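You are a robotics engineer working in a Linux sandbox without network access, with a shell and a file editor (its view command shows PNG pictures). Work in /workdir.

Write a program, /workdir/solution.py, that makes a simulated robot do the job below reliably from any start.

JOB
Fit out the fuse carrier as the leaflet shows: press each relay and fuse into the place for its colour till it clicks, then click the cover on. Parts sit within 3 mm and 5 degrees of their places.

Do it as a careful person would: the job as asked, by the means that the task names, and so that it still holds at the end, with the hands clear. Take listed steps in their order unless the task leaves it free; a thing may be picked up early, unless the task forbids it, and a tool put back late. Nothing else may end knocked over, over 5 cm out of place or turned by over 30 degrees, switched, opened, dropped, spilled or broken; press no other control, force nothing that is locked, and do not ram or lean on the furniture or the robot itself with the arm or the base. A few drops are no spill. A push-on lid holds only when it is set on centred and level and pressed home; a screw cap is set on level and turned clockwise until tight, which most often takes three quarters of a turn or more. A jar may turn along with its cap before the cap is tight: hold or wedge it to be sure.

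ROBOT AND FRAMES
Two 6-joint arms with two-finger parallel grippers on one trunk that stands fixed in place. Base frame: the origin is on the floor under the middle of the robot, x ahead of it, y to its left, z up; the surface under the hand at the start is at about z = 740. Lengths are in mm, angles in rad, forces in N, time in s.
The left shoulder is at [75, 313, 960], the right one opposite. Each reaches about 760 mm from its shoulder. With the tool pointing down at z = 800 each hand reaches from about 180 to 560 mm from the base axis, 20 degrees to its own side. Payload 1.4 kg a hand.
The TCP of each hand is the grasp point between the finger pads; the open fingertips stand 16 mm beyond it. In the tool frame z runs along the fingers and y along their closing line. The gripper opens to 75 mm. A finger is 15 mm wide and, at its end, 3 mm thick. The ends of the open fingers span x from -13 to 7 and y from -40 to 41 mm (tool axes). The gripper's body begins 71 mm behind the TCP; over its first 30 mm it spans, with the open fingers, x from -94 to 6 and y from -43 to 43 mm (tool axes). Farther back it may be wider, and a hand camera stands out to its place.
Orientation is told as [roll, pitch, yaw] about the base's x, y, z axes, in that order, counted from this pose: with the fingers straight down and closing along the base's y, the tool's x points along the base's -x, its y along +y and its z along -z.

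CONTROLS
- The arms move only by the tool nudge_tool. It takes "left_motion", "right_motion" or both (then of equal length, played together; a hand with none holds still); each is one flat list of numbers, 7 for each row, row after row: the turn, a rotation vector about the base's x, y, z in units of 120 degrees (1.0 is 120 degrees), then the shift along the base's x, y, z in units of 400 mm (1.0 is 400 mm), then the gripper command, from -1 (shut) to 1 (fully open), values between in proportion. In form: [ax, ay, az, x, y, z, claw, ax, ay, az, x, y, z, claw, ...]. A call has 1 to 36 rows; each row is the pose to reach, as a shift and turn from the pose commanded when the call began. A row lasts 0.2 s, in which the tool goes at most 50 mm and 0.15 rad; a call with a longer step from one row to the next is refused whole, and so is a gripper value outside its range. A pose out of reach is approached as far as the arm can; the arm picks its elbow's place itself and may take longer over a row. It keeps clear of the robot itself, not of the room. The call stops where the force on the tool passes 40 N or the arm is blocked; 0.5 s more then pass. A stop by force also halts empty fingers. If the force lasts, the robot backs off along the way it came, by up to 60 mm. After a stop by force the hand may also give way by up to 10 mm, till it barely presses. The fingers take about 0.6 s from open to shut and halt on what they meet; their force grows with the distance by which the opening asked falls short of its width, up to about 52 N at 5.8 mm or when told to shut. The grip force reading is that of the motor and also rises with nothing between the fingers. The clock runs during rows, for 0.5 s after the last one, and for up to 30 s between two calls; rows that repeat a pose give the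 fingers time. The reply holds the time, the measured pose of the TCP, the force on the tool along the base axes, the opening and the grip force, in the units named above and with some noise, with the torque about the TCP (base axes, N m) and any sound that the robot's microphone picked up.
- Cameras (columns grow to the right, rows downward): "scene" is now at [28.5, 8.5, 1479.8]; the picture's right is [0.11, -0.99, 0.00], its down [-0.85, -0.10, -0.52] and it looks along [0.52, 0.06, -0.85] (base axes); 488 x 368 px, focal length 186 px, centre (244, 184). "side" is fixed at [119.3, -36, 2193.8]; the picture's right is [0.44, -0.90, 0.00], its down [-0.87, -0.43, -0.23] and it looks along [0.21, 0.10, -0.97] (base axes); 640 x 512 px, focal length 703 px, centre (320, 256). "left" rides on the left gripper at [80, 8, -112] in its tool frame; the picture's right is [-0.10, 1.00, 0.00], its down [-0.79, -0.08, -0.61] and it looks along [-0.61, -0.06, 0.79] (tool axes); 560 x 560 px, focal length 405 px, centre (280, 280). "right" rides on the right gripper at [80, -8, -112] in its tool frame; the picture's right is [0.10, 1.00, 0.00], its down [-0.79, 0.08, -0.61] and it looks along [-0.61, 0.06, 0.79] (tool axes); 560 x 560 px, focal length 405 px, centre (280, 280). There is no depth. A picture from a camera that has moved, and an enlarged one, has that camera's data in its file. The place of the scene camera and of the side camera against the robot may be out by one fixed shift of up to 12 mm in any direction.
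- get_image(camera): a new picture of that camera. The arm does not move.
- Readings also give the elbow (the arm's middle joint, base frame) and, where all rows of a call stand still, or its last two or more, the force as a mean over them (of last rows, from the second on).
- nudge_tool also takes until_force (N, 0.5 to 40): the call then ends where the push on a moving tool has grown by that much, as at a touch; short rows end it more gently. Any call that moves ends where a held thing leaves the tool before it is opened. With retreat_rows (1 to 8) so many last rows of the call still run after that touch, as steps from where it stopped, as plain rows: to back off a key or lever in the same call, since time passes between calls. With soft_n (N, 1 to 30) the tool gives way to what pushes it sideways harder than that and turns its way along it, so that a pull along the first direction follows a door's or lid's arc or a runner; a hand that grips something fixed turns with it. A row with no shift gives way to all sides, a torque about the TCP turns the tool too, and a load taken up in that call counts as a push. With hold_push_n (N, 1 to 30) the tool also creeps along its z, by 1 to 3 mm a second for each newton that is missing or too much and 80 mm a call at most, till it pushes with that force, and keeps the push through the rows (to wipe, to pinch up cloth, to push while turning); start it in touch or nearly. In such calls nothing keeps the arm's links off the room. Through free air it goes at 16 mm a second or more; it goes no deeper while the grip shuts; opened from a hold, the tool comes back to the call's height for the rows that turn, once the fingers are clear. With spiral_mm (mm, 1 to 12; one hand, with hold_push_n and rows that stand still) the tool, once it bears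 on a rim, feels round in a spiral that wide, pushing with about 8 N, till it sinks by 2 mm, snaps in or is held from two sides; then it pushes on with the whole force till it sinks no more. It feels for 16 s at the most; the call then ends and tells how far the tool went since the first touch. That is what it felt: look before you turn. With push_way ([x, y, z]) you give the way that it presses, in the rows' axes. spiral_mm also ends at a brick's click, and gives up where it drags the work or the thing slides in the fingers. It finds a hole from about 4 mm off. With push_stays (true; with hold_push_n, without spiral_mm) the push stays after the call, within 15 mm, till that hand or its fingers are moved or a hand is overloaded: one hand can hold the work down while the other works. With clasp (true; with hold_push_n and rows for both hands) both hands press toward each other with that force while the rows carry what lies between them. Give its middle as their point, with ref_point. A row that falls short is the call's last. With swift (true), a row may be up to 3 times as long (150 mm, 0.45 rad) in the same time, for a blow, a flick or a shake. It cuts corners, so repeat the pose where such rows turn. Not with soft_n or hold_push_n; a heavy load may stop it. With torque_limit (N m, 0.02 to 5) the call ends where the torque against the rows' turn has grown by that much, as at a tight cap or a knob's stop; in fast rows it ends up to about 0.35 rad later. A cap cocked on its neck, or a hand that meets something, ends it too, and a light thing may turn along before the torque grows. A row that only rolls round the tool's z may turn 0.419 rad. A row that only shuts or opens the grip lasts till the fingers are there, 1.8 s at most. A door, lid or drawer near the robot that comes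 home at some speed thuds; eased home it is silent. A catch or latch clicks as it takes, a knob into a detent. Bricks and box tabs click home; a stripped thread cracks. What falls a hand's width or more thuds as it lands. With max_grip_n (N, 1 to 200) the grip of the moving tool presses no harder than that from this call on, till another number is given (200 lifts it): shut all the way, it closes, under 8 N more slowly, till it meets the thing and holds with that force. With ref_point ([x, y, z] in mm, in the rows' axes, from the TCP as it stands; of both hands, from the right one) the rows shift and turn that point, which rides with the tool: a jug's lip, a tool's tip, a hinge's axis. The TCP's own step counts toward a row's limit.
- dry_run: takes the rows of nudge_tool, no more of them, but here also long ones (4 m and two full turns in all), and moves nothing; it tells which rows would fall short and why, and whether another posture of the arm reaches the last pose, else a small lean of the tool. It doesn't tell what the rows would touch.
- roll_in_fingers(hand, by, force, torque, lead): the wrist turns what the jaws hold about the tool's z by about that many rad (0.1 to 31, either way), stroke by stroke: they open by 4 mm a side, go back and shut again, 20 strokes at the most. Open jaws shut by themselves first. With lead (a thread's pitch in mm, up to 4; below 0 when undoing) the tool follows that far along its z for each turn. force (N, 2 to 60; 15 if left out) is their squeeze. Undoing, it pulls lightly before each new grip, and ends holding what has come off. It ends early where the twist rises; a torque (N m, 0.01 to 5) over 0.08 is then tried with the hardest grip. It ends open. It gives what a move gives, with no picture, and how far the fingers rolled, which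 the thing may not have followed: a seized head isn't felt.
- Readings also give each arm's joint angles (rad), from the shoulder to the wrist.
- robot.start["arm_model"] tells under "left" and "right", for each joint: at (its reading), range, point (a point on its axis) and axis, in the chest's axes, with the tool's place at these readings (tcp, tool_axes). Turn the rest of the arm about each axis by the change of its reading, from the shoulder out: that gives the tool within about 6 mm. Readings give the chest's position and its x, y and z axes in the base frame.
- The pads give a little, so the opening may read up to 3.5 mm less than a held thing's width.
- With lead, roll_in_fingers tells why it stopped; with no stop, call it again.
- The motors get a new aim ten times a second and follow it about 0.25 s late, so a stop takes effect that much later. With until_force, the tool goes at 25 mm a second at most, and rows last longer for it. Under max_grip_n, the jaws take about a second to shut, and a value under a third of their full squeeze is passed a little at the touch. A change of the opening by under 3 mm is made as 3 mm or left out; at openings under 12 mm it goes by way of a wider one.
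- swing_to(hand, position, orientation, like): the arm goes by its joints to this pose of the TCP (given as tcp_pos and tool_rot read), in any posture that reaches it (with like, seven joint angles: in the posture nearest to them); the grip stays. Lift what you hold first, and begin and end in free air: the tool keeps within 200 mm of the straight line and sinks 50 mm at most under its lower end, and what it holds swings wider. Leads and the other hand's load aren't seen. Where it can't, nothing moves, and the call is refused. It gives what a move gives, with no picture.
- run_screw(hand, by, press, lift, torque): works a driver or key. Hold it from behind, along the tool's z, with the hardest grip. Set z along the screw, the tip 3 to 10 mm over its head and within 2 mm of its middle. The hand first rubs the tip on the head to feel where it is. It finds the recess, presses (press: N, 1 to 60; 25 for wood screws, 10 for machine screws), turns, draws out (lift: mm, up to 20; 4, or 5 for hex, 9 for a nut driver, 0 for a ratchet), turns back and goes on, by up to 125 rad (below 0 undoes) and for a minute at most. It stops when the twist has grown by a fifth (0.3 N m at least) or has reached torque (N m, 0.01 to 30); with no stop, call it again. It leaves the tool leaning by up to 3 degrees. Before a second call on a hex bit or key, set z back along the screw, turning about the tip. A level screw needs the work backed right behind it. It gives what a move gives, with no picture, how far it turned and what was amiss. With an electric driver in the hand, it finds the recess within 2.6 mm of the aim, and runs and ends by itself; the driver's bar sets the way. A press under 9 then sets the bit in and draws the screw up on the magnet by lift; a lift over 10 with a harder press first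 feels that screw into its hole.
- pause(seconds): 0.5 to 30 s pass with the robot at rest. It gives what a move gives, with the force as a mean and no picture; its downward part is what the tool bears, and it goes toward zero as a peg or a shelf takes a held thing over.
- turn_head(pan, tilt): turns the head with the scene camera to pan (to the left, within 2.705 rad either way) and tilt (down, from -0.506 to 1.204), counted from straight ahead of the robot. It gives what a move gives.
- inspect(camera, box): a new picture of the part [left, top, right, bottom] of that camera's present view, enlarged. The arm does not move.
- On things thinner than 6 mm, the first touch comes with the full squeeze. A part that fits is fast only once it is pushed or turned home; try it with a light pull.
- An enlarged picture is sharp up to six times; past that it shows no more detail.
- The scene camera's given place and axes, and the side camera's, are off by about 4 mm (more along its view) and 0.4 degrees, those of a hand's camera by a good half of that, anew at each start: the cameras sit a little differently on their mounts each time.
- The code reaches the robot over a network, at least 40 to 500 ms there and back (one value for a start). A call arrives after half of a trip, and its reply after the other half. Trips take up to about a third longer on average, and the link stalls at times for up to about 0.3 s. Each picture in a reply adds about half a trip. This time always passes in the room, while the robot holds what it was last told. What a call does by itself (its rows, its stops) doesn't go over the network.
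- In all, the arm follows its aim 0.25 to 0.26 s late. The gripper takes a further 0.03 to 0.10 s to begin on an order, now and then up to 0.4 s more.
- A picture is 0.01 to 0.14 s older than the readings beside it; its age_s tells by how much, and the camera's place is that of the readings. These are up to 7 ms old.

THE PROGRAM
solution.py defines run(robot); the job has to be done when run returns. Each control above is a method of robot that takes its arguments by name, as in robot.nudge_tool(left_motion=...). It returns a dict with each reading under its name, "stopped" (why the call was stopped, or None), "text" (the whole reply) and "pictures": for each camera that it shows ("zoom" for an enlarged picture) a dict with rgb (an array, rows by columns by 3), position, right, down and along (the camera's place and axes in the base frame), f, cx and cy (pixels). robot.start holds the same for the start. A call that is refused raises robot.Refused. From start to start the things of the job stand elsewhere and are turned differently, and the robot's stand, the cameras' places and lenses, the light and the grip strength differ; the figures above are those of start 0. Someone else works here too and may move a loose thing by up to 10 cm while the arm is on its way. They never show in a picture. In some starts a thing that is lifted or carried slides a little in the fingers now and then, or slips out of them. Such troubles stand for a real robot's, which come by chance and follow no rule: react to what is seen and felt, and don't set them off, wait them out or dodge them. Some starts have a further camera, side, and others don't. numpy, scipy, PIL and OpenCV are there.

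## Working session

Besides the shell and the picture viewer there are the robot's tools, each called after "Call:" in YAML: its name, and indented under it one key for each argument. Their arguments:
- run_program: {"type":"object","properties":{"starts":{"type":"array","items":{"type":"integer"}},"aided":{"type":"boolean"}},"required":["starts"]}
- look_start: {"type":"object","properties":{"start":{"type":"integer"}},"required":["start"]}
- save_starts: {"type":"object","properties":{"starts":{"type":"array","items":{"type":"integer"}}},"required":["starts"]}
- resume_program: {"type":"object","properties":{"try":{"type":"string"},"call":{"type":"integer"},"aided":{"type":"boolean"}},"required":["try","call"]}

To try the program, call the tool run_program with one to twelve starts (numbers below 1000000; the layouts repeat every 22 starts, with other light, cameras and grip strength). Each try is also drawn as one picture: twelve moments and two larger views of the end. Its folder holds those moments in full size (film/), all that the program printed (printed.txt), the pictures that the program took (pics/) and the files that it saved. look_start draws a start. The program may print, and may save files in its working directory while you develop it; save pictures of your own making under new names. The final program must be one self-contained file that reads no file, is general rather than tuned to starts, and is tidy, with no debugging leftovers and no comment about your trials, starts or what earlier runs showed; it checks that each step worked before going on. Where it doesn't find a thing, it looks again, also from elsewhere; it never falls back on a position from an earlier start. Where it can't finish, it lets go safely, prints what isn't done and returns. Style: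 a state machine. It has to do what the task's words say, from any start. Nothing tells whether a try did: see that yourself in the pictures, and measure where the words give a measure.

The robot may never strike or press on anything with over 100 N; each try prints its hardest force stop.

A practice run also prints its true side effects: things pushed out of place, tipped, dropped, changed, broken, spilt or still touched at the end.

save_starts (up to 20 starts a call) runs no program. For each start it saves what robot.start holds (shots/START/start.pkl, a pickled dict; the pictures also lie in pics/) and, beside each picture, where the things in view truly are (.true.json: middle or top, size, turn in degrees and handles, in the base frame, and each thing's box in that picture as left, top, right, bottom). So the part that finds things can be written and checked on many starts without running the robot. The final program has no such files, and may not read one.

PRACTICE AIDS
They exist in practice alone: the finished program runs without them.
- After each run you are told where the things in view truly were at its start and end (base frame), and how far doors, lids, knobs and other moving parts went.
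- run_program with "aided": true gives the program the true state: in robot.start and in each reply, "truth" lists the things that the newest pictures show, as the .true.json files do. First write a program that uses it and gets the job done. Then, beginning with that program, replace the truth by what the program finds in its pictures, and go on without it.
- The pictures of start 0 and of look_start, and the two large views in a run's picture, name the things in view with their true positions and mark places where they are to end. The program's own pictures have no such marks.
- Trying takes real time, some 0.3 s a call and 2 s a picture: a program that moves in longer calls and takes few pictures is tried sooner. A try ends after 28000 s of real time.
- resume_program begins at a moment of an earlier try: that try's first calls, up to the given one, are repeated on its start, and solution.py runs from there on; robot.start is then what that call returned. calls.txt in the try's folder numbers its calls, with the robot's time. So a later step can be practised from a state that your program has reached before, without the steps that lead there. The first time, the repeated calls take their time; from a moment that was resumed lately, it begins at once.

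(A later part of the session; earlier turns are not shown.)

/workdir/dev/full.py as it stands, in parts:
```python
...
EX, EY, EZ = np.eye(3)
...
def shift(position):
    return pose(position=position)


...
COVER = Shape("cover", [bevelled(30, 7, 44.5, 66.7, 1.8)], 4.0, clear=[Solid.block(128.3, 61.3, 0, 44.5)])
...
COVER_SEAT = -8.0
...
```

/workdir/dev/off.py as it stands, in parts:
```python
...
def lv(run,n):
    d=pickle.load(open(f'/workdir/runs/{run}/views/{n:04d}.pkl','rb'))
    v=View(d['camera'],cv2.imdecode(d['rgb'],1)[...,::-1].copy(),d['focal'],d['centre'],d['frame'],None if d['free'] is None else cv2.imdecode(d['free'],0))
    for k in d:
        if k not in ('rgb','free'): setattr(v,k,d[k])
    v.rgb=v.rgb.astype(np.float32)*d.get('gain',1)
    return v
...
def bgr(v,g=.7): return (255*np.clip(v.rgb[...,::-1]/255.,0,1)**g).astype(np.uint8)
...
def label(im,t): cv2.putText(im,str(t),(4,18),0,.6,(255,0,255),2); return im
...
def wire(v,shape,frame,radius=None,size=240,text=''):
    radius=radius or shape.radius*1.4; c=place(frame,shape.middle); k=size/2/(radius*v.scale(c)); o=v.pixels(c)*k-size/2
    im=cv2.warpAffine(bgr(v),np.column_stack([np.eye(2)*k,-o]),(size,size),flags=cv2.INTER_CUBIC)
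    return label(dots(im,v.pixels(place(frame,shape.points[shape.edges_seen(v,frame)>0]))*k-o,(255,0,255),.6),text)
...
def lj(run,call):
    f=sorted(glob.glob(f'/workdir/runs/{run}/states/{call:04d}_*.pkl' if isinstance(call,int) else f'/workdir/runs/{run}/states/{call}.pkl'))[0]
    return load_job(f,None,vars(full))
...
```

```bash
cd /workdir; cat src/k_planner.py
```

```text
# ----------------------------------------------------------------- planning

HALF_TURNS = np.array([np.eye(4), turn(2, np.pi)])   # every part fits either way round
STANDOFF = 32.0   # how far short of its goal a hand stops to look
SIDE_GRIP = (58 * DEG, 215 * DEG)   # grips that leave a part's top free for the other hand


class Grips:
    """Ways to hold a thing, each as the tool's pose in the thing's frame."""

    def __init__(self, shape, tools):
        self.shape, self.tools = shape, tools
        self.axis = np.abs(tools[:, :3, 1]).argmax(1)   # along which the fingers close
        self.width = (shape.high - shape.low)[self.axis]
        self.angle = np.arctan2(tools[:, 2, 0], -tools[:, 2, 2])   # 0 straight from the top
        self.from_top = (self.angle > -57 * DEG) & (self.angle < 42 * DEG)
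        self.from_side = (self.angle - SIDE_GRIP[0]) % (2 * np.pi) < SIDE_GRIP[1] - SIDE_GRIP[0]
        pad = corners(np.arange(-9, 7.1, 1.0), 0, np.arange(1.5, 15.6, 1.0))
        pad = pad[FINGER[0].distance(pad + EY) < 0.01]
        self.bite = (shape.body.distance(place(tools, pad)) < 0).mean(1)   # the pad's share that bears

    @staticmethod
    def of(arm):
        """The one grip that a hand has on its part."""
        return Grips(arm.part.shape, inverse(arm.hold)[None])

    @staticmethod
    def usual(shape):
        angles = np.arange(-66, 31, 6) if shape is COVER else np.arange(-180, 180, 7.5)
        depths = {FUSE: (3.2, 1.8, 0), RELAY: (1, -3), COVER: (6, 2)}[shape]
        quarter, angle, depth = grid(np.arange(4) * np.pi / 2, angles * DEG, depths)
        spot = shape.middle - vectors(z=2.5 * np.sin(angle) ** 2)
        if shape is COVER:   # a hand that has to lean far takes the handle by its near end
            spot = shape.middle - vectors(x=16 * np.cos(quarter) ** 2 * (angle < -57 * DEG))
        return Grips(shape, turn(2, quarter) @ shift(spot) @ turn(1, angle) @ POINTING_DOWN
                     @ shift(vectors(z=depth) - FINGERTIP))


GRIPS = {shape: Grips.usual(shape) for shape in (FUSE, RELAY, COVER)}
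LOAD_SKIN = {shape: np.vstack([skin(piece, 30 if shape is COVER else 12) for piece in shape.pieces]) for shape in GRIPS}


def load_skin(arm):
    return place(arm.hold, LOAD_SKIN[arm.part.shape]) if arm.part else None


def backed(tool, distance=STANDOFF):
    return tool @ shift(-distance * EZ)


def raised(tool, height):
    return shift(vectors(z=height)) @ tool


def short_of(tool, shape, distance=STANDOFF):
    """Where a hand stops on its way to a grip: back along its fingers, and as far above the cover's long handle."""
    return raised(backed(tool, distance), distance * (1 + tool[..., 2, 2]) * (shape is COVER))


def cheapest(costs, surcharge, most=400, batch=16):
    """The index with the least cost once a slow surcharge is added, and that cost; None if there is none."""
    order = np.argsort(costs)[:min(most, np.isfinite(costs).sum())]
    best = None, np.inf
    for first in range(0, len(order), batch):
        chosen = order[first:first + batch]
        if costs[chosen[0]] > best[1] - 0.02:
            break
        totals = costs[chosen] + surcharge(chosen)
        if totals.min() < best[1]:
            best = chosen[totals.argmin()], totals.min()
    return best


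def crowding(room, ample=5.0):
    """A cost for little room; infinite for none."""
    return np.where(room > 0, np.maximum(1 - room / ample, 0) ** 2, np.inf)


def nearby(solids, points):
    return [solid for solid in solids if solid.distance(points).min() < 120]


def screening(arm, tools, points, screens):
    """A cost, from 0 to 1, for points that the hand's camera doesn't see at each pose of the tool."""
    return hidden_by(screens, points, place(tools, arm.mount[None, :3, 3])).mean(1) ** 2


@dataclass
class Reach:
    """A planned pose of one hand on a thing."""
    arm: Arm
    grip: np.ndarray   # the tool's pose in the thing's frame
    opening: float
    frame: np.ndarray = None   # where the thing is to be, if not where it is now
    force: float = 0.0         # with which shut fingertips bear down to slide it


class Planner:
    """Finds grips, postures and paths that are in reach and clear of everything."""

    def __init__(self, rig, scene):
        self.rig, self.scene = rig, scene
        self.random = np.random.default_rng(0)
        self.drags = []   # where each drag so far began, and its way

    def room(self, arm, joints, width, obstacles, load=None, caution=1.0):
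        """The room to spare between an arm and the obstacles, for each posture."""
        frames = arm.frames_at(joints)
        hand = arm.hand.skin(width)
        margins = caution * (np.minimum(0.07 * (FINGERTIP[2] - hand[:, 2]), 10) + 0.5)
        rooms = [clearance(obstacles, place(frames[-1], hand)) - margins]
        rooms += [clearance(obstacles, place(frame, points)) - 8 for frame, points in zip(frames[2:], LINK_SKINS)]
        if load is not None:
            rooms.append(clearance(obstacles, place(frames[-1], load)) - 1)
        return np.concatenate(rooms, -1).min(-1)

    def path(self, arm, goal):
        """A joint path through free air."""
        obstacles = self.scene.obstacles() + self.rig.other(arm).solids(loaded=True)

        def lifted(joints, height):
            tool = arm.tool_at(joints)
            inward = unit((arm.base - tool[:3, 3]) * (1, 1, 0))
            joints = arm.joints_for(shift((EZ + 0.2 * inward) * height) @ tool)
            return np.clip(joints, JOINT_LOW + 0.05, JOINT_HIGH - 0.05)

        def shortfall(stops):
            parts = [np.linspace(a, b, int(np.abs(b - a).max() / 0.05) + 2) for a, b in zip(stops, stops[1:])]
            joints = np.vstack(parts)
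            room = self.room(arm, joints, arm.width, obstacles, load_skin(arm))
            way = np.r_[0, np.cumsum(length(np.diff(forward(arm.stand, joints)[:, :3, 3], axis=0)))]
            return (np.minimum(np.minimum(room[0] + 0.2 * way, room[-1] + 0.2 * (way[-1] - way)) - 4, 18) - room).max()

        ends = np.array([arm.joints, goal])
        routes = [[]] + [[lifted(end, height) for end, height in zip(ends, heights) if height]
                         for heights in ((0, 60), (60, 0), (60, 60), (130, 130))]
        routes += [[lifted(ends[0], 60 * (k % 2)), ends.mean(0) + self.random.normal((0, -0.4, 0.2, 0, 0, 0), 0.3),
                    lifted(goal, 60 * (k // 2 % 2))] for k in range(24)]
        best = np.inf, None
        for route in routes:
            route = [np.clip(stop, JOINT_LOW + 0.02, JOINT_HIGH - 0.02) for stop in route] + [goal]
            best = min(best, (shortfall([arm.joints] + route), route), key=lambda pair: pair[0])
            if best[0] <= 0:
                break
        trace("  path", arm.name, len(best[1]), best[0])
        if best[0] > 10:
            raise Setback("no clear path")
        return best[1]

    def vantage(self, arm, point, distances, liking):
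        """A posture in which the hand's camera sees a point past the fingers; `liking` rates joints and sight lines."""
        count = 1500
        yaw, pitch, roll = self.random.uniform((-2.0, -0.8, -0.7), (2.0, 0.6, 0.7), (count, 3)).T
        turned = turn(2, heading(point - arm.base) + yaw) @ turn(1, pitch) @ turn(0, roll) @ POINTING_DOWN
        sights = place(turned, unit(np.array([-0.33, 0, 0.95])))
        eyes = point - sights * self.random.uniform(*distances, (count, 1))
        joints = arm.joints_for(shift(eyes - place(turned, arm.mount[:3, 3])) @ turned)
        obstacles = self.scene.obstacles() + self.rig.other(arm).solids()
        index, _ = cheapest(0.3 * arm.awkwardness(joints) - liking(joints, sights),
                            lambda some: crowding(self.room(arm, joints[some], arm.width, obstacles) - 24))
        return None if index is None else joints[index]

    def lookout(self, arm, tool, thing):
        """The posture in which a hand stops to look at a thing: short of it, and high enough to see past the others."""
        tools = raised(short_of(tool, thing.shape), np.array([0, 25, 50, 80]))
        joints = arm.joints_for(tools)
        costs = screening(arm, tools, thing.solids()[0].corners, self.scene.solids(thing)) + (0, 0.2, 0.25, 0.3)
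        return joints[np.argmin(costs + (joint_room(joints) < -0.02))]

    def seatings(self, arm, grips, socket):
        """For each grip, the cost of pressing the part home with it, and the seat's pose that goes with that."""
        seats = socket.seat @ HALF_TURNS
        costs = np.full((2, len(grips.tools)), np.inf)
        obstacles = self.scene.obstacles(socket) if socket.shape is not COVER else NEAR_TRUNK + [
            solid for leaflet in self.scene.all_of(LEAFLET) for solid in leaflet.solids()]
        for seat, cost in zip(seats, costs):
            tools = self.scene.carrier @ seat @ grips.tools
            joints = arm.joints_for(tools)
            rough = (2 * arm.awkwardness(joints) + arm.awkwardness(arm.joints_for(raised(tools, 50))) + 1 - grips.bite
                     + grips.angle ** 2 + 0.3 * (grips.width > 50))
            for width in set(grips.width):
                some = np.isfinite(rough) & grips.from_top & (grips.width == width) & (joints[:, 2] > ELBOW_BEND + 0.4)
                cost[some] = rough[some] + crowding(self.room(arm, joints[some], width + 8, obstacles))
        return costs.min(0), seats[costs.argmin(0)]

    def steps_to_go(self, socket):
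        """For each arm and usual grip, about how many more holds it takes to seat the part."""
        grips = GRIPS[socket.shape]
        seatings = {arm: self.seatings(arm, grips, socket)[0] for arm in self.rig.arms}
        crosswise = {arm: np.array([costs[grips.axis != axis].min() for axis in (0, 1)])[grips.axis]
                     for arm, costs in seatings.items()}
        steps = {}
        for arm in self.rig.arms:
            taken = crosswise[self.rig.other(arm)]
            options = [0.3 * seatings[arm], np.where(np.isfinite(np.minimum(taken, crosswise[arm])), 3.0, 5.0)]
            if socket.shape is not COVER:
                options.append(np.where(grips.from_side, np.minimum(1 + 0.2 * taken, 3), np.inf)
                               + np.maximum(80 * DEG - abs(grips.angle), 0))
            if socket.shape is RELAY:
                options.append(np.where(grips.from_top, 2.5, np.inf))
            tried = sum((grips.axis == held.axis) * np.exp(8 * np.cos(grips.angle - held.angle) - 8)
                        for holder, held in socket.dead_ends[1:] if holder is arm)
            steps[arm] = np.min(options, 0) + tried
        return steps

    def pick(self, thing, steps, frame=None, most=400):
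        """The best way to pick a thing up where it lies, or at a given pose, and its cost."""
        grips, frame = GRIPS[thing.shape], thing.frame if frame is None else frame
        obstacles = self.scene.obstacles(thing)
        ground = [obstacles.pop()] + thing.shape.solids(frame)[1:] * (thing.shape is COVER)
        tools, body = frame @ grips.tools, place(frame, thing.shape.body.corners)
        standoffs = short_of(tools, thing.shape)
        screens = nearby(obstacles, body)
        best = None, np.inf
        for arm, gap in itertools.product(self.rig.arms, (6.0, 3.0)):
            joints, before = arm.joints_for(tools), arm.joints_for(standoffs)

            def surcharge(some):
                out = 3 * screening(arm, standoffs[some], body, screens)
                for width in set(grips.width[some]):
                    same = grips.width[some] == width
                    at, off, opening = joints[some[same]], before[some[same]], width + 2 * gap
                    out[same] += (1.5 * crowding(self.room(arm, np.array([at, off]), opening, obstacles).min(0))
                                  + crowding(self.room(arm, at, opening, ground) + 0.5, 0.5))
                return out

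            costs = (steps[arm] + 0.6 * (arm.awkwardness(joints) + arm.awkwardness(before)) + 0.4 * (gap < 5)
                     + 0.2 / np.maximum(grips.bite, 1e-3) + 2 * (1 + tools[:, 2, 2]))
            costs[(grips.bite < 0.15) | (tools[:, 2, 2] > -0.38)] = np.inf
            index, cost = cheapest(np.where(costs < best[1], costs, np.inf), surcharge, most)
            if cost < best[1]:
                best = Reach(arm, grips.tools[index], grips.width[index] + 2 * gap), cost
        return best

    def put_down(self, arm, steps):
        """A free spot on the table for the held thing, from where it can be picked up best; None if there is none."""
        thing, grips = arm.part, GRIPS[arm.part.shape]
        shape, scene = thing.shape, self.scene
        spots = corners(np.arange(230, 700, 22), np.arange(-560, 561, 22), scene.table)
        ring = place(turn(2, np.arange(8) * np.pi / 4), 60 * EX)
        free = clearance(scene.solids(), spots + 3 * EZ, 80)
        keep = (free > min(shape.radius + 8, 65)) & ~scene.by_carrier(spots) & scene.bare(spots) & (
            scene.bare(spots[:, None] + ring) | (clearance(scene.solids(), spots[:, None] + ring, 80) < 70)).all(1)
        if not keep.any():
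            return None
        rests = np.array([rest @ half for rest in RESTS.get(shape, [np.eye(4)]) for half in HALF_TURNS])
        rests = rests[(rests @ inverse(arm.hold))[:, 2, 2] < (0 if shape is COVER else -0.45)]
        count = 9000
        spot, rest = self.random.choice(np.flatnonzero(keep), count), self.random.choice(rests, count)
        frames = shape.resting(shift(spots[spot]) @ turn(2, self.random.uniform(0, 2 * np.pi, count)) @ rest
                               @ shift(-shape.middle), scene.table)
        tools = frames @ inverse(arm.hold)
        joints = arm.joints_for(tools)
        costs = (arm.awkwardness(joints) + arm.awkwardness(arm.joints_for(raised(tools, STANDOFF))) - free[spot] / 100
                 + length(spots[spot] - (350, 0, scene.table)) / 800
                 + 1.2 * (shape is FUSE) * (abs(rest[:, 2, 0]) < 0.9))
        onward = np.full(count, 9.0)
        for picker in self.rig.arms:
            square = (np.abs(np.sin(2 * grips.angle)) < 0.01) | (grips.angle < 0) & grips.from_top
            order = np.argsort(np.where(square, steps[picker] - 0.01 * grips.bite, np.inf))[:square.sum()]
            _, firsts = np.unique(grips.tools[order, :3, :3].round(2) + 0.0, axis=0, return_index=True)
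            for index in order[firsts]:
                tools = frames @ grips.tools[index]
                steep = tools[:, 2, 2] < np.where(rest[:, 2, 2] > 0.9, -0.55, -0.75)
                some = np.isfinite(costs) & steep & (onward > steps[picker][index])
                effort = steps[picker][index] + picker.awkwardness(picker.joints_for(tools[some]))
                onward[some] = np.minimum(onward[some], effort)
        solids = scene.solids()

        def surcharge(some):
            return (crowding(self.room(arm, joints[some], arm.width + 14, solids + NEAR_TRUNK), 15)
                    + crowding(self.room(arm, joints[some], arm.width, scene.obstacles()[-1:]) + 3, 1)
                    + crowding(clearance(solids, place(frames[some], LOAD_SKIN[shape])).min(1) - 8, 25))

        options = []
        while len(options) < 8 and (choice := cheapest(costs + onward, surcharge, 3000, 64))[0] is not None:
            index, cost = choice
            excess = min(self.pick(thing, steps, frames[index], 100)[1], 9) - onward[index]
            trace("  put down", cost, onward[index], excess)
            options.append((cost + excess, index))
            if excess < 1.3:
                break
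            costs[length(spots[spot] - spots[spot[index]]) < 50] = np.inf
        return frames[min(options)[1]] if options else None

    def handover(self, giver, wanted):
        """Where the other hand can take the held part with one of the usual grips, rated by `wanted`."""
        taker, shape = self.rig.other(giver), giver.part.shape
        usual, held = GRIPS[shape].tools, Grips.of(giver)
        eased = shift(2 * EZ - 3 * unit(usual[:, :3, 0] * (1, 1, 0))) @ usual   # farther from the giving fingers
        grips, wanted = Grips(shape, np.vstack([usual, eased])), np.r_[wanted, wanted + 0.15]
        giving = [solid for width in held.width[0] + np.array([0, 10])
                  for solid in giver.hand.solids(width, held.tools[0])]
        wanted = np.where(grips.axis != held.axis[0], wanted, np.inf)
        for index in np.flatnonzero(np.isfinite(wanted)):
            tool, opening = grips.tools[index], grips.width[index] + 12
            leaving = place(np.array([backed(held.tools[0], d) for d in (0, 20, 45)]), giver.hand.skin(held.width[0]))
            gap = min(clearance(giving, place(np.array([tool, backed(tool)]), taker.hand.skin(opening))).min(),
                      clearance(taker.hand.solids(opening, tool), leaving).min())
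            wanted[index] += 2 * crowding(gap, 6)
        count = 30000
        spots = self.random.uniform((260, -260, 60), (520, 260, 200), (count, 3)) + EZ * self.scene.table
        yaw, pitch, roll = self.random.uniform((-1.4, -1.5, -np.pi), (1.4, 0.3, np.pi), (count, 3)).T
        tools = (shift(spots) @ turn(2, heading(spots - giver.base) + yaw) @ turn(1, pitch) @ turn(2, roll)
                 @ POINTING_DOWN)
        gives, frames = giver.joints_for(tools), tools @ giver.hold
        base = (giver.awkwardness(gives) + giver.awkwardness(giver.joints_for(backed(tools, 45)))
                + (spots[:, 2] - self.scene.table) / 200
                + 1 - clearance(self.scene.tops(), spots * (1, 1, 0) + EZ * (self.scene.table + 2), 70) / 70)
        gives, frames, base = (a[np.isfinite(base)] for a in (gives, frames, base))
        obstacles = self.scene.obstacles()
        best = None, np.inf
        for index in np.argsort(wanted)[:min(9, np.isfinite(wanted).sum())]:
            tools, opening = frames @ grips.tools[index], grips.width[index] + 12
            takes = taker.joints_for(np.array([tools, backed(tools)]))

            def surcharge(some):
                apart = [min(self.room(taker, takes[:, k], opening, giver.solids(gives[k])[-len(LINKS):]).min(),
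                             self.room(giver, gives[k], giver.width, taker.solids(takes[0, k])[-len(LINKS):]))
                         for k in some]
                return crowding(np.min([self.room(taker, takes[:, some], opening, obstacles).min(0), apart,
                                        self.room(giver, gives[some], giver.width, obstacles)], 0) - 10, 15)

            costs = wanted[index] + base + taker.awkwardness(takes).sum(0)
            choice, cost = cheapest(np.where(costs < best[1], costs, np.inf), surcharge, 200)
            if cost < best[1]:
                best = Reach(taker, grips.tools[index], opening, frames[choice]), cost
        trace("  handover", best[1], np.sort(wanted)[:3])
        return best[0]

    def touch(self, thing, frames, obstacles, points, force=0.0, suits=None):
        """How shut fingertips can be at one of these points and go along with a thing through these poses.

        `suits` tells which turns of the tool will do. Unless they bear down, the fingers begin clear of the thing.
        """
        spot, yaw, lean, roll = grid(range(len(points)), np.arange(-40, 41, 10) * DEG, np.arange(0, 73, 4) * DEG,
                                     np.arange(-105, 106, 15) * DEG)
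        body = thing.solids()[0].corners
        screens = nearby(obstacles[:-1], body)
        best = None, np.inf
        for arm in self.rig.arms:
            turned = turn(2, heading(thing.middle - arm.base) + yaw) @ turn(1, -lean) @ turn(2, roll) @ POINTING_DOWN
            ends = place(turned, corners((-3, 6), (-2.5, 2.5), FINGERTIP[2]))
            bearing = np.exp(ends[..., 2:].min(1, keepdims=True) - ends[..., 2:])
            tools = shift(points[spot] - (ends * bearing).sum(1) / bearing.sum(1)) @ turned
            joints = arm.joints_for(np.array(frames)[:, None] @ inverse(thing.frame) @ tools)
            costs = arm.awkwardness(joints).mean(0) + lean ** 2 + 0.1 * abs(roll) + 0.05 * spot

            def surcharge(some):
                room = 3 * clearance([] if force else thing.solids(), place(tools[some], arm.hand.skin(0))).min(1) - 4
                for postures in joints[:, some]:
                    clear = room > 0
                    room[clear] = np.minimum(room[clear],
                                             self.room(arm, postures[clear], 0, obstacles, caution=0.4) + 1)
                return crowding(room, 8) + 2 * screening(arm, backed(tools[some]), body, screens)

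            costs = np.where((costs < best[1]) & (suits is None or suits(turned[:, :3, :3])), costs, np.inf)
            index, cost = cheapest(costs, surcharge, 800, 32)
            if cost < best[1]:
                best = Reach(arm, inverse(thing.frame) @ tools[index], 0.0, frames[-1], force), cost
        return best[0]

    def stroke(self, thing, way, far, obstacles, attempt):
        """How shut fingertips can slide a thing: by friction on its top, hooked over its far edge, or from behind."""
        frames = shift(np.outer(np.linspace(0, far + 12, far // 12 + 2), way)) @ thing.frame   # the arm trails its aim
        solids, force = thing.solids(), 3 + 3 * WEIGHTS[thing.shape]
        line = thing.middle - np.outer(np.arange(200), way)
        edge = np.flatnonzero(solids[0].distance(line) < 0).max()
        hook = vectors(*line[edge + 7, :2], solids[0].corners[:, 2].max() - 1)
        line[:, 2] = min(solid.corners[:, 2].min() for solid in solids) + (4 if thing.shape is FUSE else 9)
        behind = line[np.flatnonzero(clearance(solids, line) < 6).max(initial=0)::7][:3]

        def pads_down(turned):   # only the pads' ends have the friction to drag with
            return (abs(unit(thing.frame[:3, :3] @ np.round(thing.frame[2, :3])) @ turned)[:, :2] < 0.52).all(1)

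        def leaning_over(turned):
            return (turned[:, 2, 2] > -0.85) & (unit(turned[:, :2, 2]) @ way[:2] < -0.8)

        def facing(turned):   # the fingers' back edge is slanted and would push the thing aside
            return (way @ turned)[:, 0] > -0.4

        methods = [(thing.top_spots(), force, pads_down), (hook[None], 2.0, leaning_over), (behind, 0.0, facing)]
        reaches = (self.touch(thing, frames, obstacles, *method) for method in methods[::-1 if attempt % 2 else 1])
        return next(filter(None, reaches), None)

    def way_out(self, thing, spots):
        """How far a thing would have to slide from each of these spots, round the others, to lie free and near."""
        cell, corner = 10.0, WORK_AREA.min(0)
        xs, ys = (np.arange(0, span, cell) for span in np.ptp(WORK_AREA[:, :2], axis=0))
        cells = corner + vectors(*np.meshgrid(xs, ys, indexing="ij"), 3)
        gaps = clearance(self.scene.solids(thing), cells, 110) - min(0.6 * thing.shape.radius, 65)
        away = np.min([length((cells - arm.base)[..., :2]) for arm in self.rig.arms], 0)
        toll = cell * (20 * np.exp(-np.maximum(gaps, 0) / 6) + np.exp((away - 680) / 30))
        to_go = np.where((gaps > 35) & (away < 540), 0, 1e4)
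        for _ in range(60):
            to_go = np.minimum(to_go, grey_erosion(to_go, structure=-cell * np.hypot(*np.mgrid[-1:2, -1:2])) + toll)
        return map_coordinates(to_go, (spots - corner)[:, :2].T / cell, order=1, mode="nearest")

    def drag(self, thing, steps, berth):
        """How to slide a thing to where it can be picked up, or nearer to there, giving seated parts a berth."""
        solids = self.scene.solids(thing)
        obstacles = [body.grown(berth) for body in self.scene.seated()] + self.scene.obstacles(thing)
        points = place(thing.frame, LOAD_SKIN[thing.shape])
        tight = min(clearance(solids, points).min() - 1.5, 2)
        angle, far = grid(np.arange(24) * np.pi / 12, (20, 40, 80, 130))
        ways = vectors(np.cos(angle), np.sin(angle))
        moves = ways * far[:, None]
        gaps = clearance(solids, points + (np.linspace(0, 1, 12)[:, None, None] * moves)[..., None, :]).min(-1)
        to_go = self.way_out(thing, thing.middle + np.vstack([moves, np.zeros(3)]))
        costs = to_go[:-1] / 100 + abs(far - 40) / 200 - gaps[-1] / 40 + 3 * (gaps.min(0) < tight)
        futile = [way for spot, way in self.drags if length(spot - thing.middle) < 10]
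        costs += sum(np.exp(8 * (ways @ way - 1)) for way in futile[1:])
        fallback = None
        for rank, index in enumerate(k for k in np.argsort(costs) if to_go[k] < to_go[-1] + 5):
            if fallback and rank >= 14:
                break
            reach = self.stroke(thing, ways[index], far[index], obstacles, len(futile))
            if reach and self.pick(thing, steps, shift(moves[index]) @ thing.frame, 60)[0]:
                return reach
            fallback = fallback or reach
        return fallback
```

```bash
cd /workdir; cat dev/lg dev/s; grep -n "SET_IN cover" runs/053_start18/log.txt | head; awk '/STATE SET_IN cover/{f=1} f' runs/053_start18/log.txt | cut -c1-220 | head -70
```

```text
#!/bin/bash
# lg RUN [from-call] [to-call]
awk -v a=${2:-0} -v b=${3:-999999} '{c=substr($1,2)+0} c>=a && c<=b' /workdir/runs/$1/log.txt | grep -v -E "  found|  no |  path|  carrier|  examined|stops so far" | cut -c1-220
#!/bin/bash
/workdir/dev/sm "$@" | sed -E 's/ [A-Z][0-9]@[0-9]+:(aD)*ag(Pag)?H?s\.{1,2}pc//g; s/stopped in row [0-9]+ \((left|right) hand\): //g; s/<stopped in row>//g'
330:c459 v101 619s STATE SET_IN cover t=693
c459 v101 619s STATE SET_IN cover t=693
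c459 v101 619s   path right 3 -4.00
c463 v102 626s   head sees cover 0.69 0.50 [-1.16 0.45 0.36 0.25 -6.77 -0.25] [-0.57 -2.36 14.34 -0. -0.18 3.14]
c464 v102 628s   settle [-1.75 0.7 -2.97]
c465 v102 630s   settle [-1.48 1.12 -0.21]
c466 v102 631s   settle [-0.26 0.19 0.42]
c467 v102 633s   landed 1.42 [-0. 1.26 6.58] [ 1.4 0.6 -0.9]
c468 v102 636s   borne 3.84 [1.34 1.02 4.16] [-0.9 -1. 0.7]
c468 v102 636s STATE PRESS cover t=710
c469 v102 643s   push 22.00 0 [-0.29 1.19 3.36 0.06 0.33 -0.01] [ 0. 0.4 -1.4]
c470 v102 651s   push 32.00 0 [ 0.41 -0.3 4.62 -0.06 -0.5 -0.02] [-2.8 -1.8 -1.9]
c471 v102 659s   push 42.00 0 [-0.24 0.91 2.42 0.11 0.1 0.07] [-1.6 -2.2 1.1]
c472 v103 661s   head sees cover 0.78 0.51 [ 3.93 -0.14 0.18 -0. 2.46 0.02] [-0.82 3.59 -5.39 -0. -0.07 -3.14]
c472 v103 661s   no click 2.28
c474 v103 664s STATE CHECK cover t=731
c474 v103 664s   path right 1 -4.00
c477 v104 668s   sits cover False 0.75 0.97 1.00 [-0.01 0.02 7.47 -0.39 3.6 -0.21]
c477 v104 668s STATE PRESS_AGAIN cover t=737
c477 v104 668s   path right 1 -11.50
c480 v104 672s   settle [-0.28 0.81 0.41]
c482 v104 679s   push 22.00 0 [-1.84 -0.3 -1. -0.36 0.8 -0.03] [-2.9 -0.9 -1.4]
c483 v104 685s   push 32.00 0 [-1.77 -0.53 -2.02 -0.14 0.23 0.03] [ 0.1 0.6 -0.3]
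c484 v104 692s   push 42.00 0 [-2.4 -0.86 -2.73 -0.36 0.6 0.04] [-1. -1. 2.9]
c486 v104 694s STATE CHECK cover t=767
c486 v104 694s   path right 1 -11.50
c489 v105 697s   sits cover False 0.75 0.97 1.00 [-0.01 0.02 7.46 -0.34 3.61 -0.17]
c489 v105 697s STATE PRESS_AGAIN cover t=773
c489 v105 697s   path right 1 -11.50
c492 v105 702s   settle [-1.61 -0.27 -3.34]
c493 v105 703s   settle [-1.48 0.08 -1.45]
c494 v105 703s   settle [-0.54 0.79 -0.04]
c496 v105 710s   push 22.00 0 [-4.48 -1.72 -3.21 -0.4 0.85 -0.03] [ 1.8 2.2 -0.2]
c497 v105 717s   push 32.00 0 [-3.34 -1.63 -3.16 -0.62 0.84 0.07] [1.1 1.1 2. ]
c498 v105 722s   push 42.00 0 [-3.34 -1.94 -2.81 -0.5 0.62 -0.05] [-1.9 -1.9 -0.9]
c500 v105 724s STATE CHECK cover t=805
c500 v105 724s   path right 1 -11.50
c503 v106 728s   sits cover False 0.65 0.97 1.00 [ 0. -0.01 8.51 -0.05 2.69 -0.01]
c503 v106 728s STATE PRESS_AGAIN cover t=811
c503 v106 728s   path right 1 -11.50
c506 v106 732s   settle [-0.17 -0.04 -1.46]
c508 v106 738s   push 22.00 0 [-6.33 -3.78 -6.14 -0.79 1.6 0.05] [-1.1 -0.4 -0.7]
c509 v106 744s   push 32.00 0 [-1.46 -1.43 -0.92 -0.5 0.41 -0.06] [ 0.8 -0.1 -1.1]
c510 v106 749s   push 42.00 0 [-5.22 -2.11 -4.41 -0.45 1.12 0.1 ] [ 1.5 0.5 -0.8]
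c512 v106 750s STATE CHECK cover t=841
c512 v106 750s   path right 1 -11.50
c515 v107 754s   sits cover False 0.59 0.96 1.00 [ 0. -0.01 9.81 -0.04 1.58 -0.01]
c515 v107 754s STATE APPROACH cover t=847
c515 v107 754s   reach right dark [500.11 -13.56 837.67] 72.00 [-24.]
c515 v107 754s   path right 1 -3.87
c518 v108 758s   examined 59.33 0.47 0.53 0.63
c518 v108 758s   seen 0.47 0.53 0.63 [ 72.18 18.01 -39.59 0.1 -1.53 6.65] 2.15
c518 v108 758s   reach right dark [572.53 4.76 795.88] 72.00 [-36.]
c518 v108 758s   path right 1 -4.00
c521 v109 760s   examined 53.51 0.38 0.98 0.54
c522 v110 761s SETBACK the thing isn't where it was
c522 v110 761s STATE RECOVER cover t=855
c524 v110 763s STATE CHOOSE cover t=859
c524 v110 763s   path right 1 -11.50
c539 v112 771s   no cover dark [486.57 191.31 795.88] -11.67 0.31 0.17 0.64
c539 v112 773s   found relay black [445.29 152.67 765. ] 30.76 0.57 0.91 1.00
c539 v112 775s   no relay black [583.01 106.2 768.34] 28.95 0.37 0.70 0.74
c539 v112 776s   no relay black [ 432.14 -219.55 765.08] 2.87 0.43 0.45 0.86
c539 v112 780s   no relay black [532.1 3.16 806.58] 43.79 0.43 1.00 1.00
c539 v112 780s   shades K1 0.27
c539 v112 780s   shades K4 0.22
c539 v112 780s   shades F3 0.30
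c539 v112 780s   shades F6 0.22
c539 v112 780s STATE SEARCH cover t=866
c539 v112 780s   path left 1 -11.50
c542 v113 788s   no cover dark [509.99 97.69 795.88] 8.28 0.38 0.45 0.62
```

```bash
cd /workdir/dev; cat mont.py; cat > /tmp/v1.py <<'E'
from off import *
run='053_start18'
job=lj(run,'0524_CHOOSE'); sc=job.scene
ims=[]
for n in (104,107,112,108,109,117):
    v=lv(run,n)
    print(n,v.camera,v.rgb.shape,[ (t) for t in (v.truth or []) if 'cover' in str(t)[:60]][:1])
    ims.append(wire(v,COVER,sc.carrier@shift(COVER_SEAT*EZ),radius=190,size=520,text=n) if v.camera=='scene' else label(cv2.resize(bgr(v),(520,520)),n))
cv2.imwrite('/tmp/a.png',np.vstack([np.hstack(ims[:3]),np.hstack(ims[3:])]))
print(sc.carrier)
E
PYTHONPATH=. python /tmp/v1.py
```

```text
import sys,cv2,numpy as np
def mont(ims,cols,out=None,size=None):
    if size: ims=[cv2.resize(i,size,interpolation=cv2.INTER_AREA if size[0]<i.shape[1] else cv2.INTER_CUBIC) for i in ims]
    h=max(i.shape[0] for i in ims);w=max(i.shape[1] for i in ims)
    rows=(len(ims)+cols-1)//cols
    M=np.zeros((rows*h,cols*w,3),np.uint8)
    for k,i in enumerate(ims):
        M[k//cols*h:k//cols*h+i.shape[0],k%cols*w:k%cols*w+i.shape[1]]=i
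    if out: cv2.imwrite(out,M)
    return M
if __name__=='__main__':
    mont([cv2.imread(f) for f in sys.argv[3:]],int(sys.argv[2]),sys.argv[1])Traceback (most recent call last):
  File "/tmp/v1.py", line 1, in <module>
    from off import *
  File "/workdir/dev/off.py", line 2, in <module>
    import full
  File "/workdir/dev/full.py", line 16, in <module>
    import cv2
ModuleNotFoundError: No module named 'cv2'
```

View /tmp/a.png

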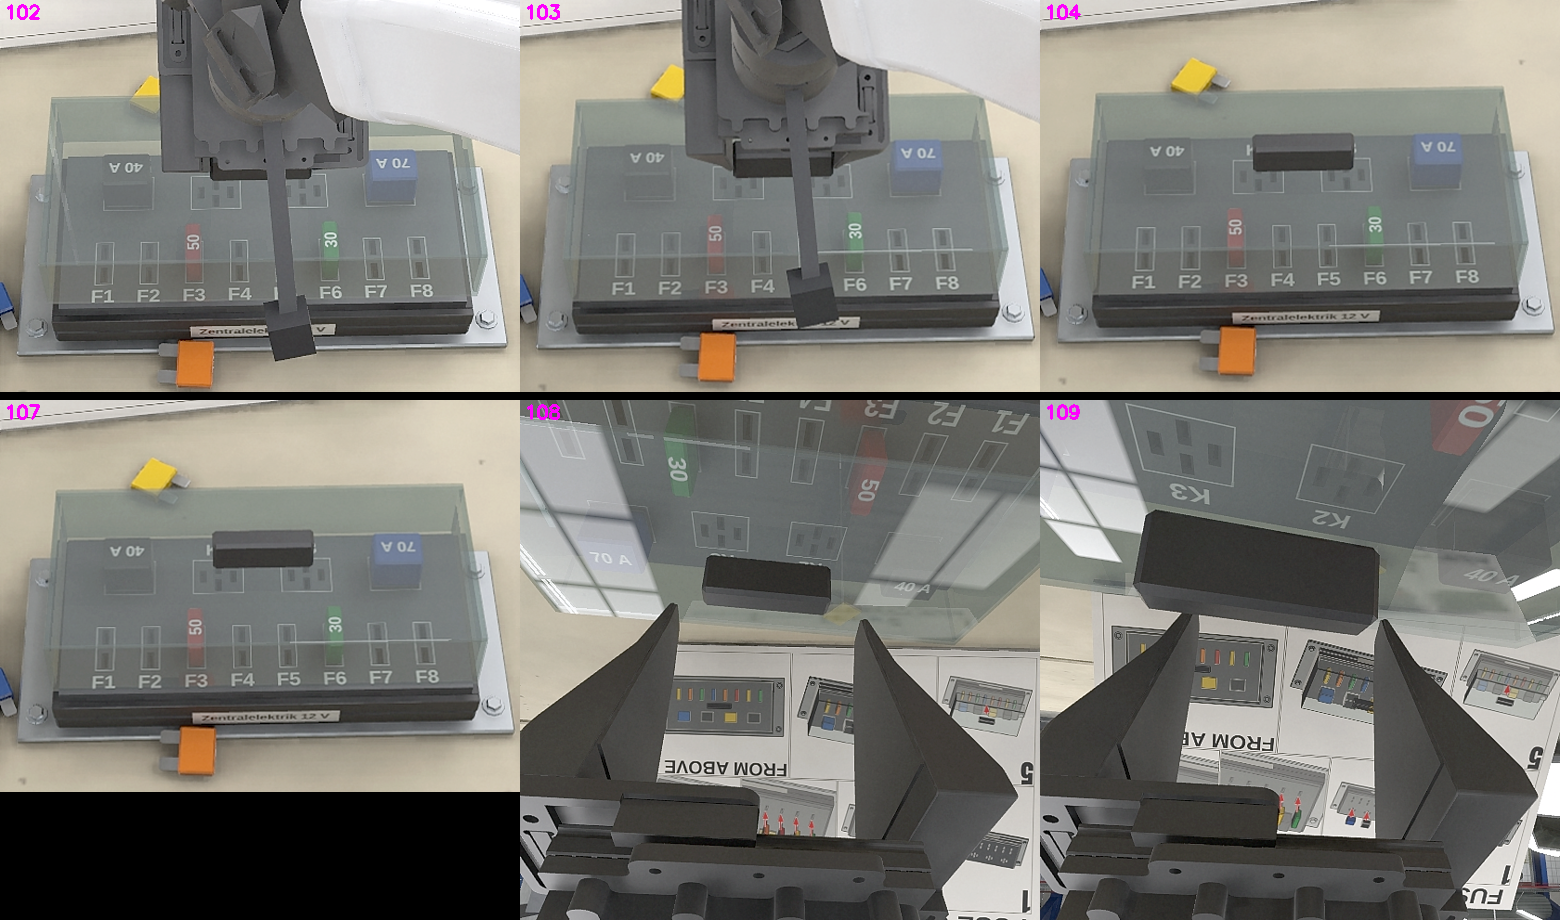

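```bash
cd /workdir; ls runs | tail -70 | tr '\n' ' '; echo; for r in $(ls -d runs/04[0-6]* runs/05*); do [ -f $r/log.txt ] && echo $r $(grep "STATE SET_IN cover" $r/log.txt | head -1) $(grep "reach .* dark" $r/log.txt | tail -1 | cut -d' ' -f6-); done | tail -40; cd dev; sed -i '1i import sys; sys.path.insert(0,"/workdir/dev")' /tmp/v1.py; python /tmp/v1.py | cut -c1-600
```

```text
037_start104 037_start110 043_start110 043_start208 043_start235 043_start242 043_start248 043_start287 044_start111 044_start112 044_start113 044_start114 044_start115 044_start116 044_start117 044_start118 044_start119 044_start120 044_start121 045_start10 045_start120 045_start32 046_start110 046_start120 046_start13 046_start19 046_start208 046_start24 046_start25 046_start35 047_start122 047_start123 047_start124 047_start125 047_start126 047_start127 047_start128 047_start129 047_start130 047_start131 047_start132 048_start133 048_start134 048_start135 048_start136 048_start137 048_start138 048_start139 048_start140 048_start141 048_start142 048_start143 049_start144 049_start145 049_start146 049_start147 049_start148 049_start149 049_start150 049_start151 049_start152 049_start153 049_start154 050_start148 051_start148 052_start148 053_start10 053_start12 053_start18 053_start21 
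runs/043_start110 c1038 v225 1311s STATE SET_IN cover t=1576 reach left dark [327.68 14.19 795.99] 26.00 [-6.]
runs/043_start208 c943 v204 1111s STATE SET_IN cover t=1365 reach right dark [ 758.49 -327.55 795.4 ] 26.00 [-54.]
runs/043_start235 c1013 v220 1252s STATE SET_IN cover t=1578 reach left dark [340. -10. 795.59] 26.00 [-6.]
runs/043_start242 c1435 v311 1678s STATE SET_IN cover t=2026 reach left dark [296. -10. 795.8] 26.00 [-6.]
runs/043_start248 c1157 v235 1749s STATE SET_IN cover t=2156 reach right dark [ 597.3 -485.53 795.56] 72.00 [-30.]
runs/043_start287 c939 v213 1272s STATE SET_IN cover t=1449 reach right dark [ 653.78 -280.78 795.66] 26.00 [-36.]
runs/045_start10 c890 v193 966s STATE SET_IN cover t=1233 reach left dark [362. 12. 795.5] 72.00 [-30.]
runs/045_start120 c871 v189 923s STATE SET_IN cover t=1187 reach right dark [384.57 -13.69 795.71] 72.00 [-48.]
runs/045_start32 c919 v200 1002s STATE SET_IN cover t=1276 reach left dark [406. 78. 795.76] 72.00 [-30.]
runs/046_start110 c145 v38 284s STATE SET_IN cover t=255 reach right dark [ 734.5 -182.72 795.98] 26.00 [-54.]
runs/046_start120 c134 v34 201s STATE SET_IN cover t=199 reach right dark [ 761.07 -324.56 795.7 ] 26.00 [-54.]
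runs/046_start13 c127 v35 237s STATE SET_IN cover t=230 reach right dark [ 705.61 -101.72 796.53] 72.00 [-54.]
runs/046_start19 c124 v34 227s STATE SET_IN cover t=250 reach right dark [ 685.68 -236.1 796.42] 26.00 [-48.]
runs/046_start208 c149 v36 235s STATE SET_IN cover t=247 reach right dark [ 757.56 -329.02 796.5 ] 26.00 [-54.]
runs/046_start24 c334 v79 429s STATE SET_IN cover t=503 reach left dark [292.35 61.39 795.52] 26.00 [-18.]
runs/046_start25 c127 v34 212s STATE SET_IN cover t=196 reach right dark [ 693.52 -225.45 795.49] 26.00 [-54.]
runs/046_start35 c130 v35 199s STATE SET_IN cover t=220 reach right dark [ 704.25 -101.04 796.49] 72.00 [-54.]
runs/053_start10 c469 v93 596s STATE SET_IN cover t=665 reach right dark [ 604. -384. 795.61] 72.00 [-48.]
runs/053_start12 c468 v94 610s STATE SET_IN cover t=685 reach right dark [ 648.09 -458.1 795.71] 26.00 [-36.]
runs/053_start18 c459 v101 619s STATE SET_IN cover t=693 reach right dark [519.91 15.1 795.88] 66.00 [-48.]
runs/053_start21 c453 v99 631s STATE SET_IN cover t=725 reach right dark [ 686.75 -406.09 795.97] 72.00 [-48.]
104 scene (368, 488, 3) [{'name': 'fuse cover', 'centre': [511.0, -11.0, 809.0], 'size': [257.0, 123.0, 67.0], 'yaw': 91.0, 'tilt': 4, 'foot_top_z': [772.0, 847.0]}]
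107 scene (368, 488, 3) [{'name': 'fuse cover', 'centre': [514.0, -11.0, 809.0], 'size': [257.0, 123.0, 67.0], 'yaw': 91.0, 'tilt': 4, 'foot_top_z': [772.0, 847.0]}]
112 scene (856, 1860, 3) [{'name': 'fuse cover', 'centre': [514.0, -11.0, 809.0], 'size': [257.0, 123.0, 67.0], 'yaw': 91.0, 'tilt': 4, 'foot_top_z': [772.0, 847.0]}]
108 right (560, 560, 3) [{'name': 'fuse cover', 'centre': [514.0, -11.0, 809.0], 'size': [257.0, 123.0, 67.0], 'yaw': 91.0, 'tilt': 4, 'foot_top_z': [772.0, 847.0]}]
109 right (560, 560, 3) [{'name': 'fuse cover', 'centre': [514.0, -11.0, 809.0], 'size': [257.0, 123.0, 67.0], 'yaw': 91.0, 'tilt': 4, 'foot_top_z': [772.0, 847.0]}]
117 right (560, 560, 3) [{'name': 'fuse cover', 'centre': [514.0, -11.0, 809.0], 'size': [257.0, 123.0, 67.0], 'yaw': 91.0, 'tilt': 4, 'foot_top_z': [772.0, 847.0]}]
[[  0.02   1.     0.   498.57]
 [ -1.     0.02   0.   -13.59]
 [  0.     0.     1.   780.28]
 [  0.     0.     0.     1.  ]]
```

```bash
cd /workdir; cat dev/snap.py dev/mid.py; grep -h -A4 "reach .* dark" runs/04*/log.txt | grep "  seen" | awk '{print $5}' | sort | uniq -c | tr '\n' ' '; df -h /workdir | tail -1
```

```text
import pickle as _pk
def _named(G):
    d = {k: v for k, v in G.items() if isinstance(v, (type, G['Shape'])) and not k.startswith('_') and (not isinstance(v, type) or v.__module__ == G['Job'].__module__)}
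    d.update({f'RACK{i}': r for i, r in enumerate(G['RACKS'])}); d.update({f'State.{s.name}': s for s in G['State']})
    return d
def save_job(path, job, G):
    ids = {id(v): k for k, v in _named(G).items()}; ids[id(job.rig.robot)] = 'robot'
    def make(cls): pass
    class P(_pk.Pickler):
        def persistent_id(self, o):
            if id(o) in ids: return ids[id(o)]
            if isinstance(o, np.ndarray) and o.ndim == 3 and o.shape[2] == 3 and o.size > 3e5:
                return ('img', o.dtype.str, cv2.imencode('.jpg', np.clip(o * .8, 0, 255).astype(np.uint8), [cv2.IMWRITE_JPEG_QUALITY, 60])[1].tobytes())
    P(open(path, 'wb')).dump(job)
def load_job(path, robot, G):
    named = _named(G); named['robot'] = robot; named.setdefault('Lag', type('Lag', (), {}))
    class U(_pk.Unpickler):
        def persistent_load(self, k):
            if isinstance(k, tuple): return np.clip(cv2.imdecode(np.frombuffer(k[2], np.uint8), 1) * 1.25, 0, 255).astype(k[1])
            return named[k]
    job = U(open(path, 'rb')).load()
    job.__dict__.setdefault('effort', G['Counter']()); job.__dict__.setdefault('setbacks', [])
    for s in (job.scene.sockets if job.scene else []): s.__dict__.setdefault('dead_ends', [])
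    if job.planner: job.planner.__dict__.setdefault('drags', [])
    return job
MOST_EFFORT = 110
      3 0.43       1 0.44       1 0.52       1 0.57       2 0.58       1 0.60       1 0.61       1 0.63       1 0.66       1 0.68       3 0.71       2 0.72       2 0.73       4 0.74       1 0.75       2 0.76       1 0.77       1 0.79       1 0.80       2 0.81       3 0.83       2 0.85       1 0.86       2 0.87 /dev/vda        252G   22G   60G  27% /
```

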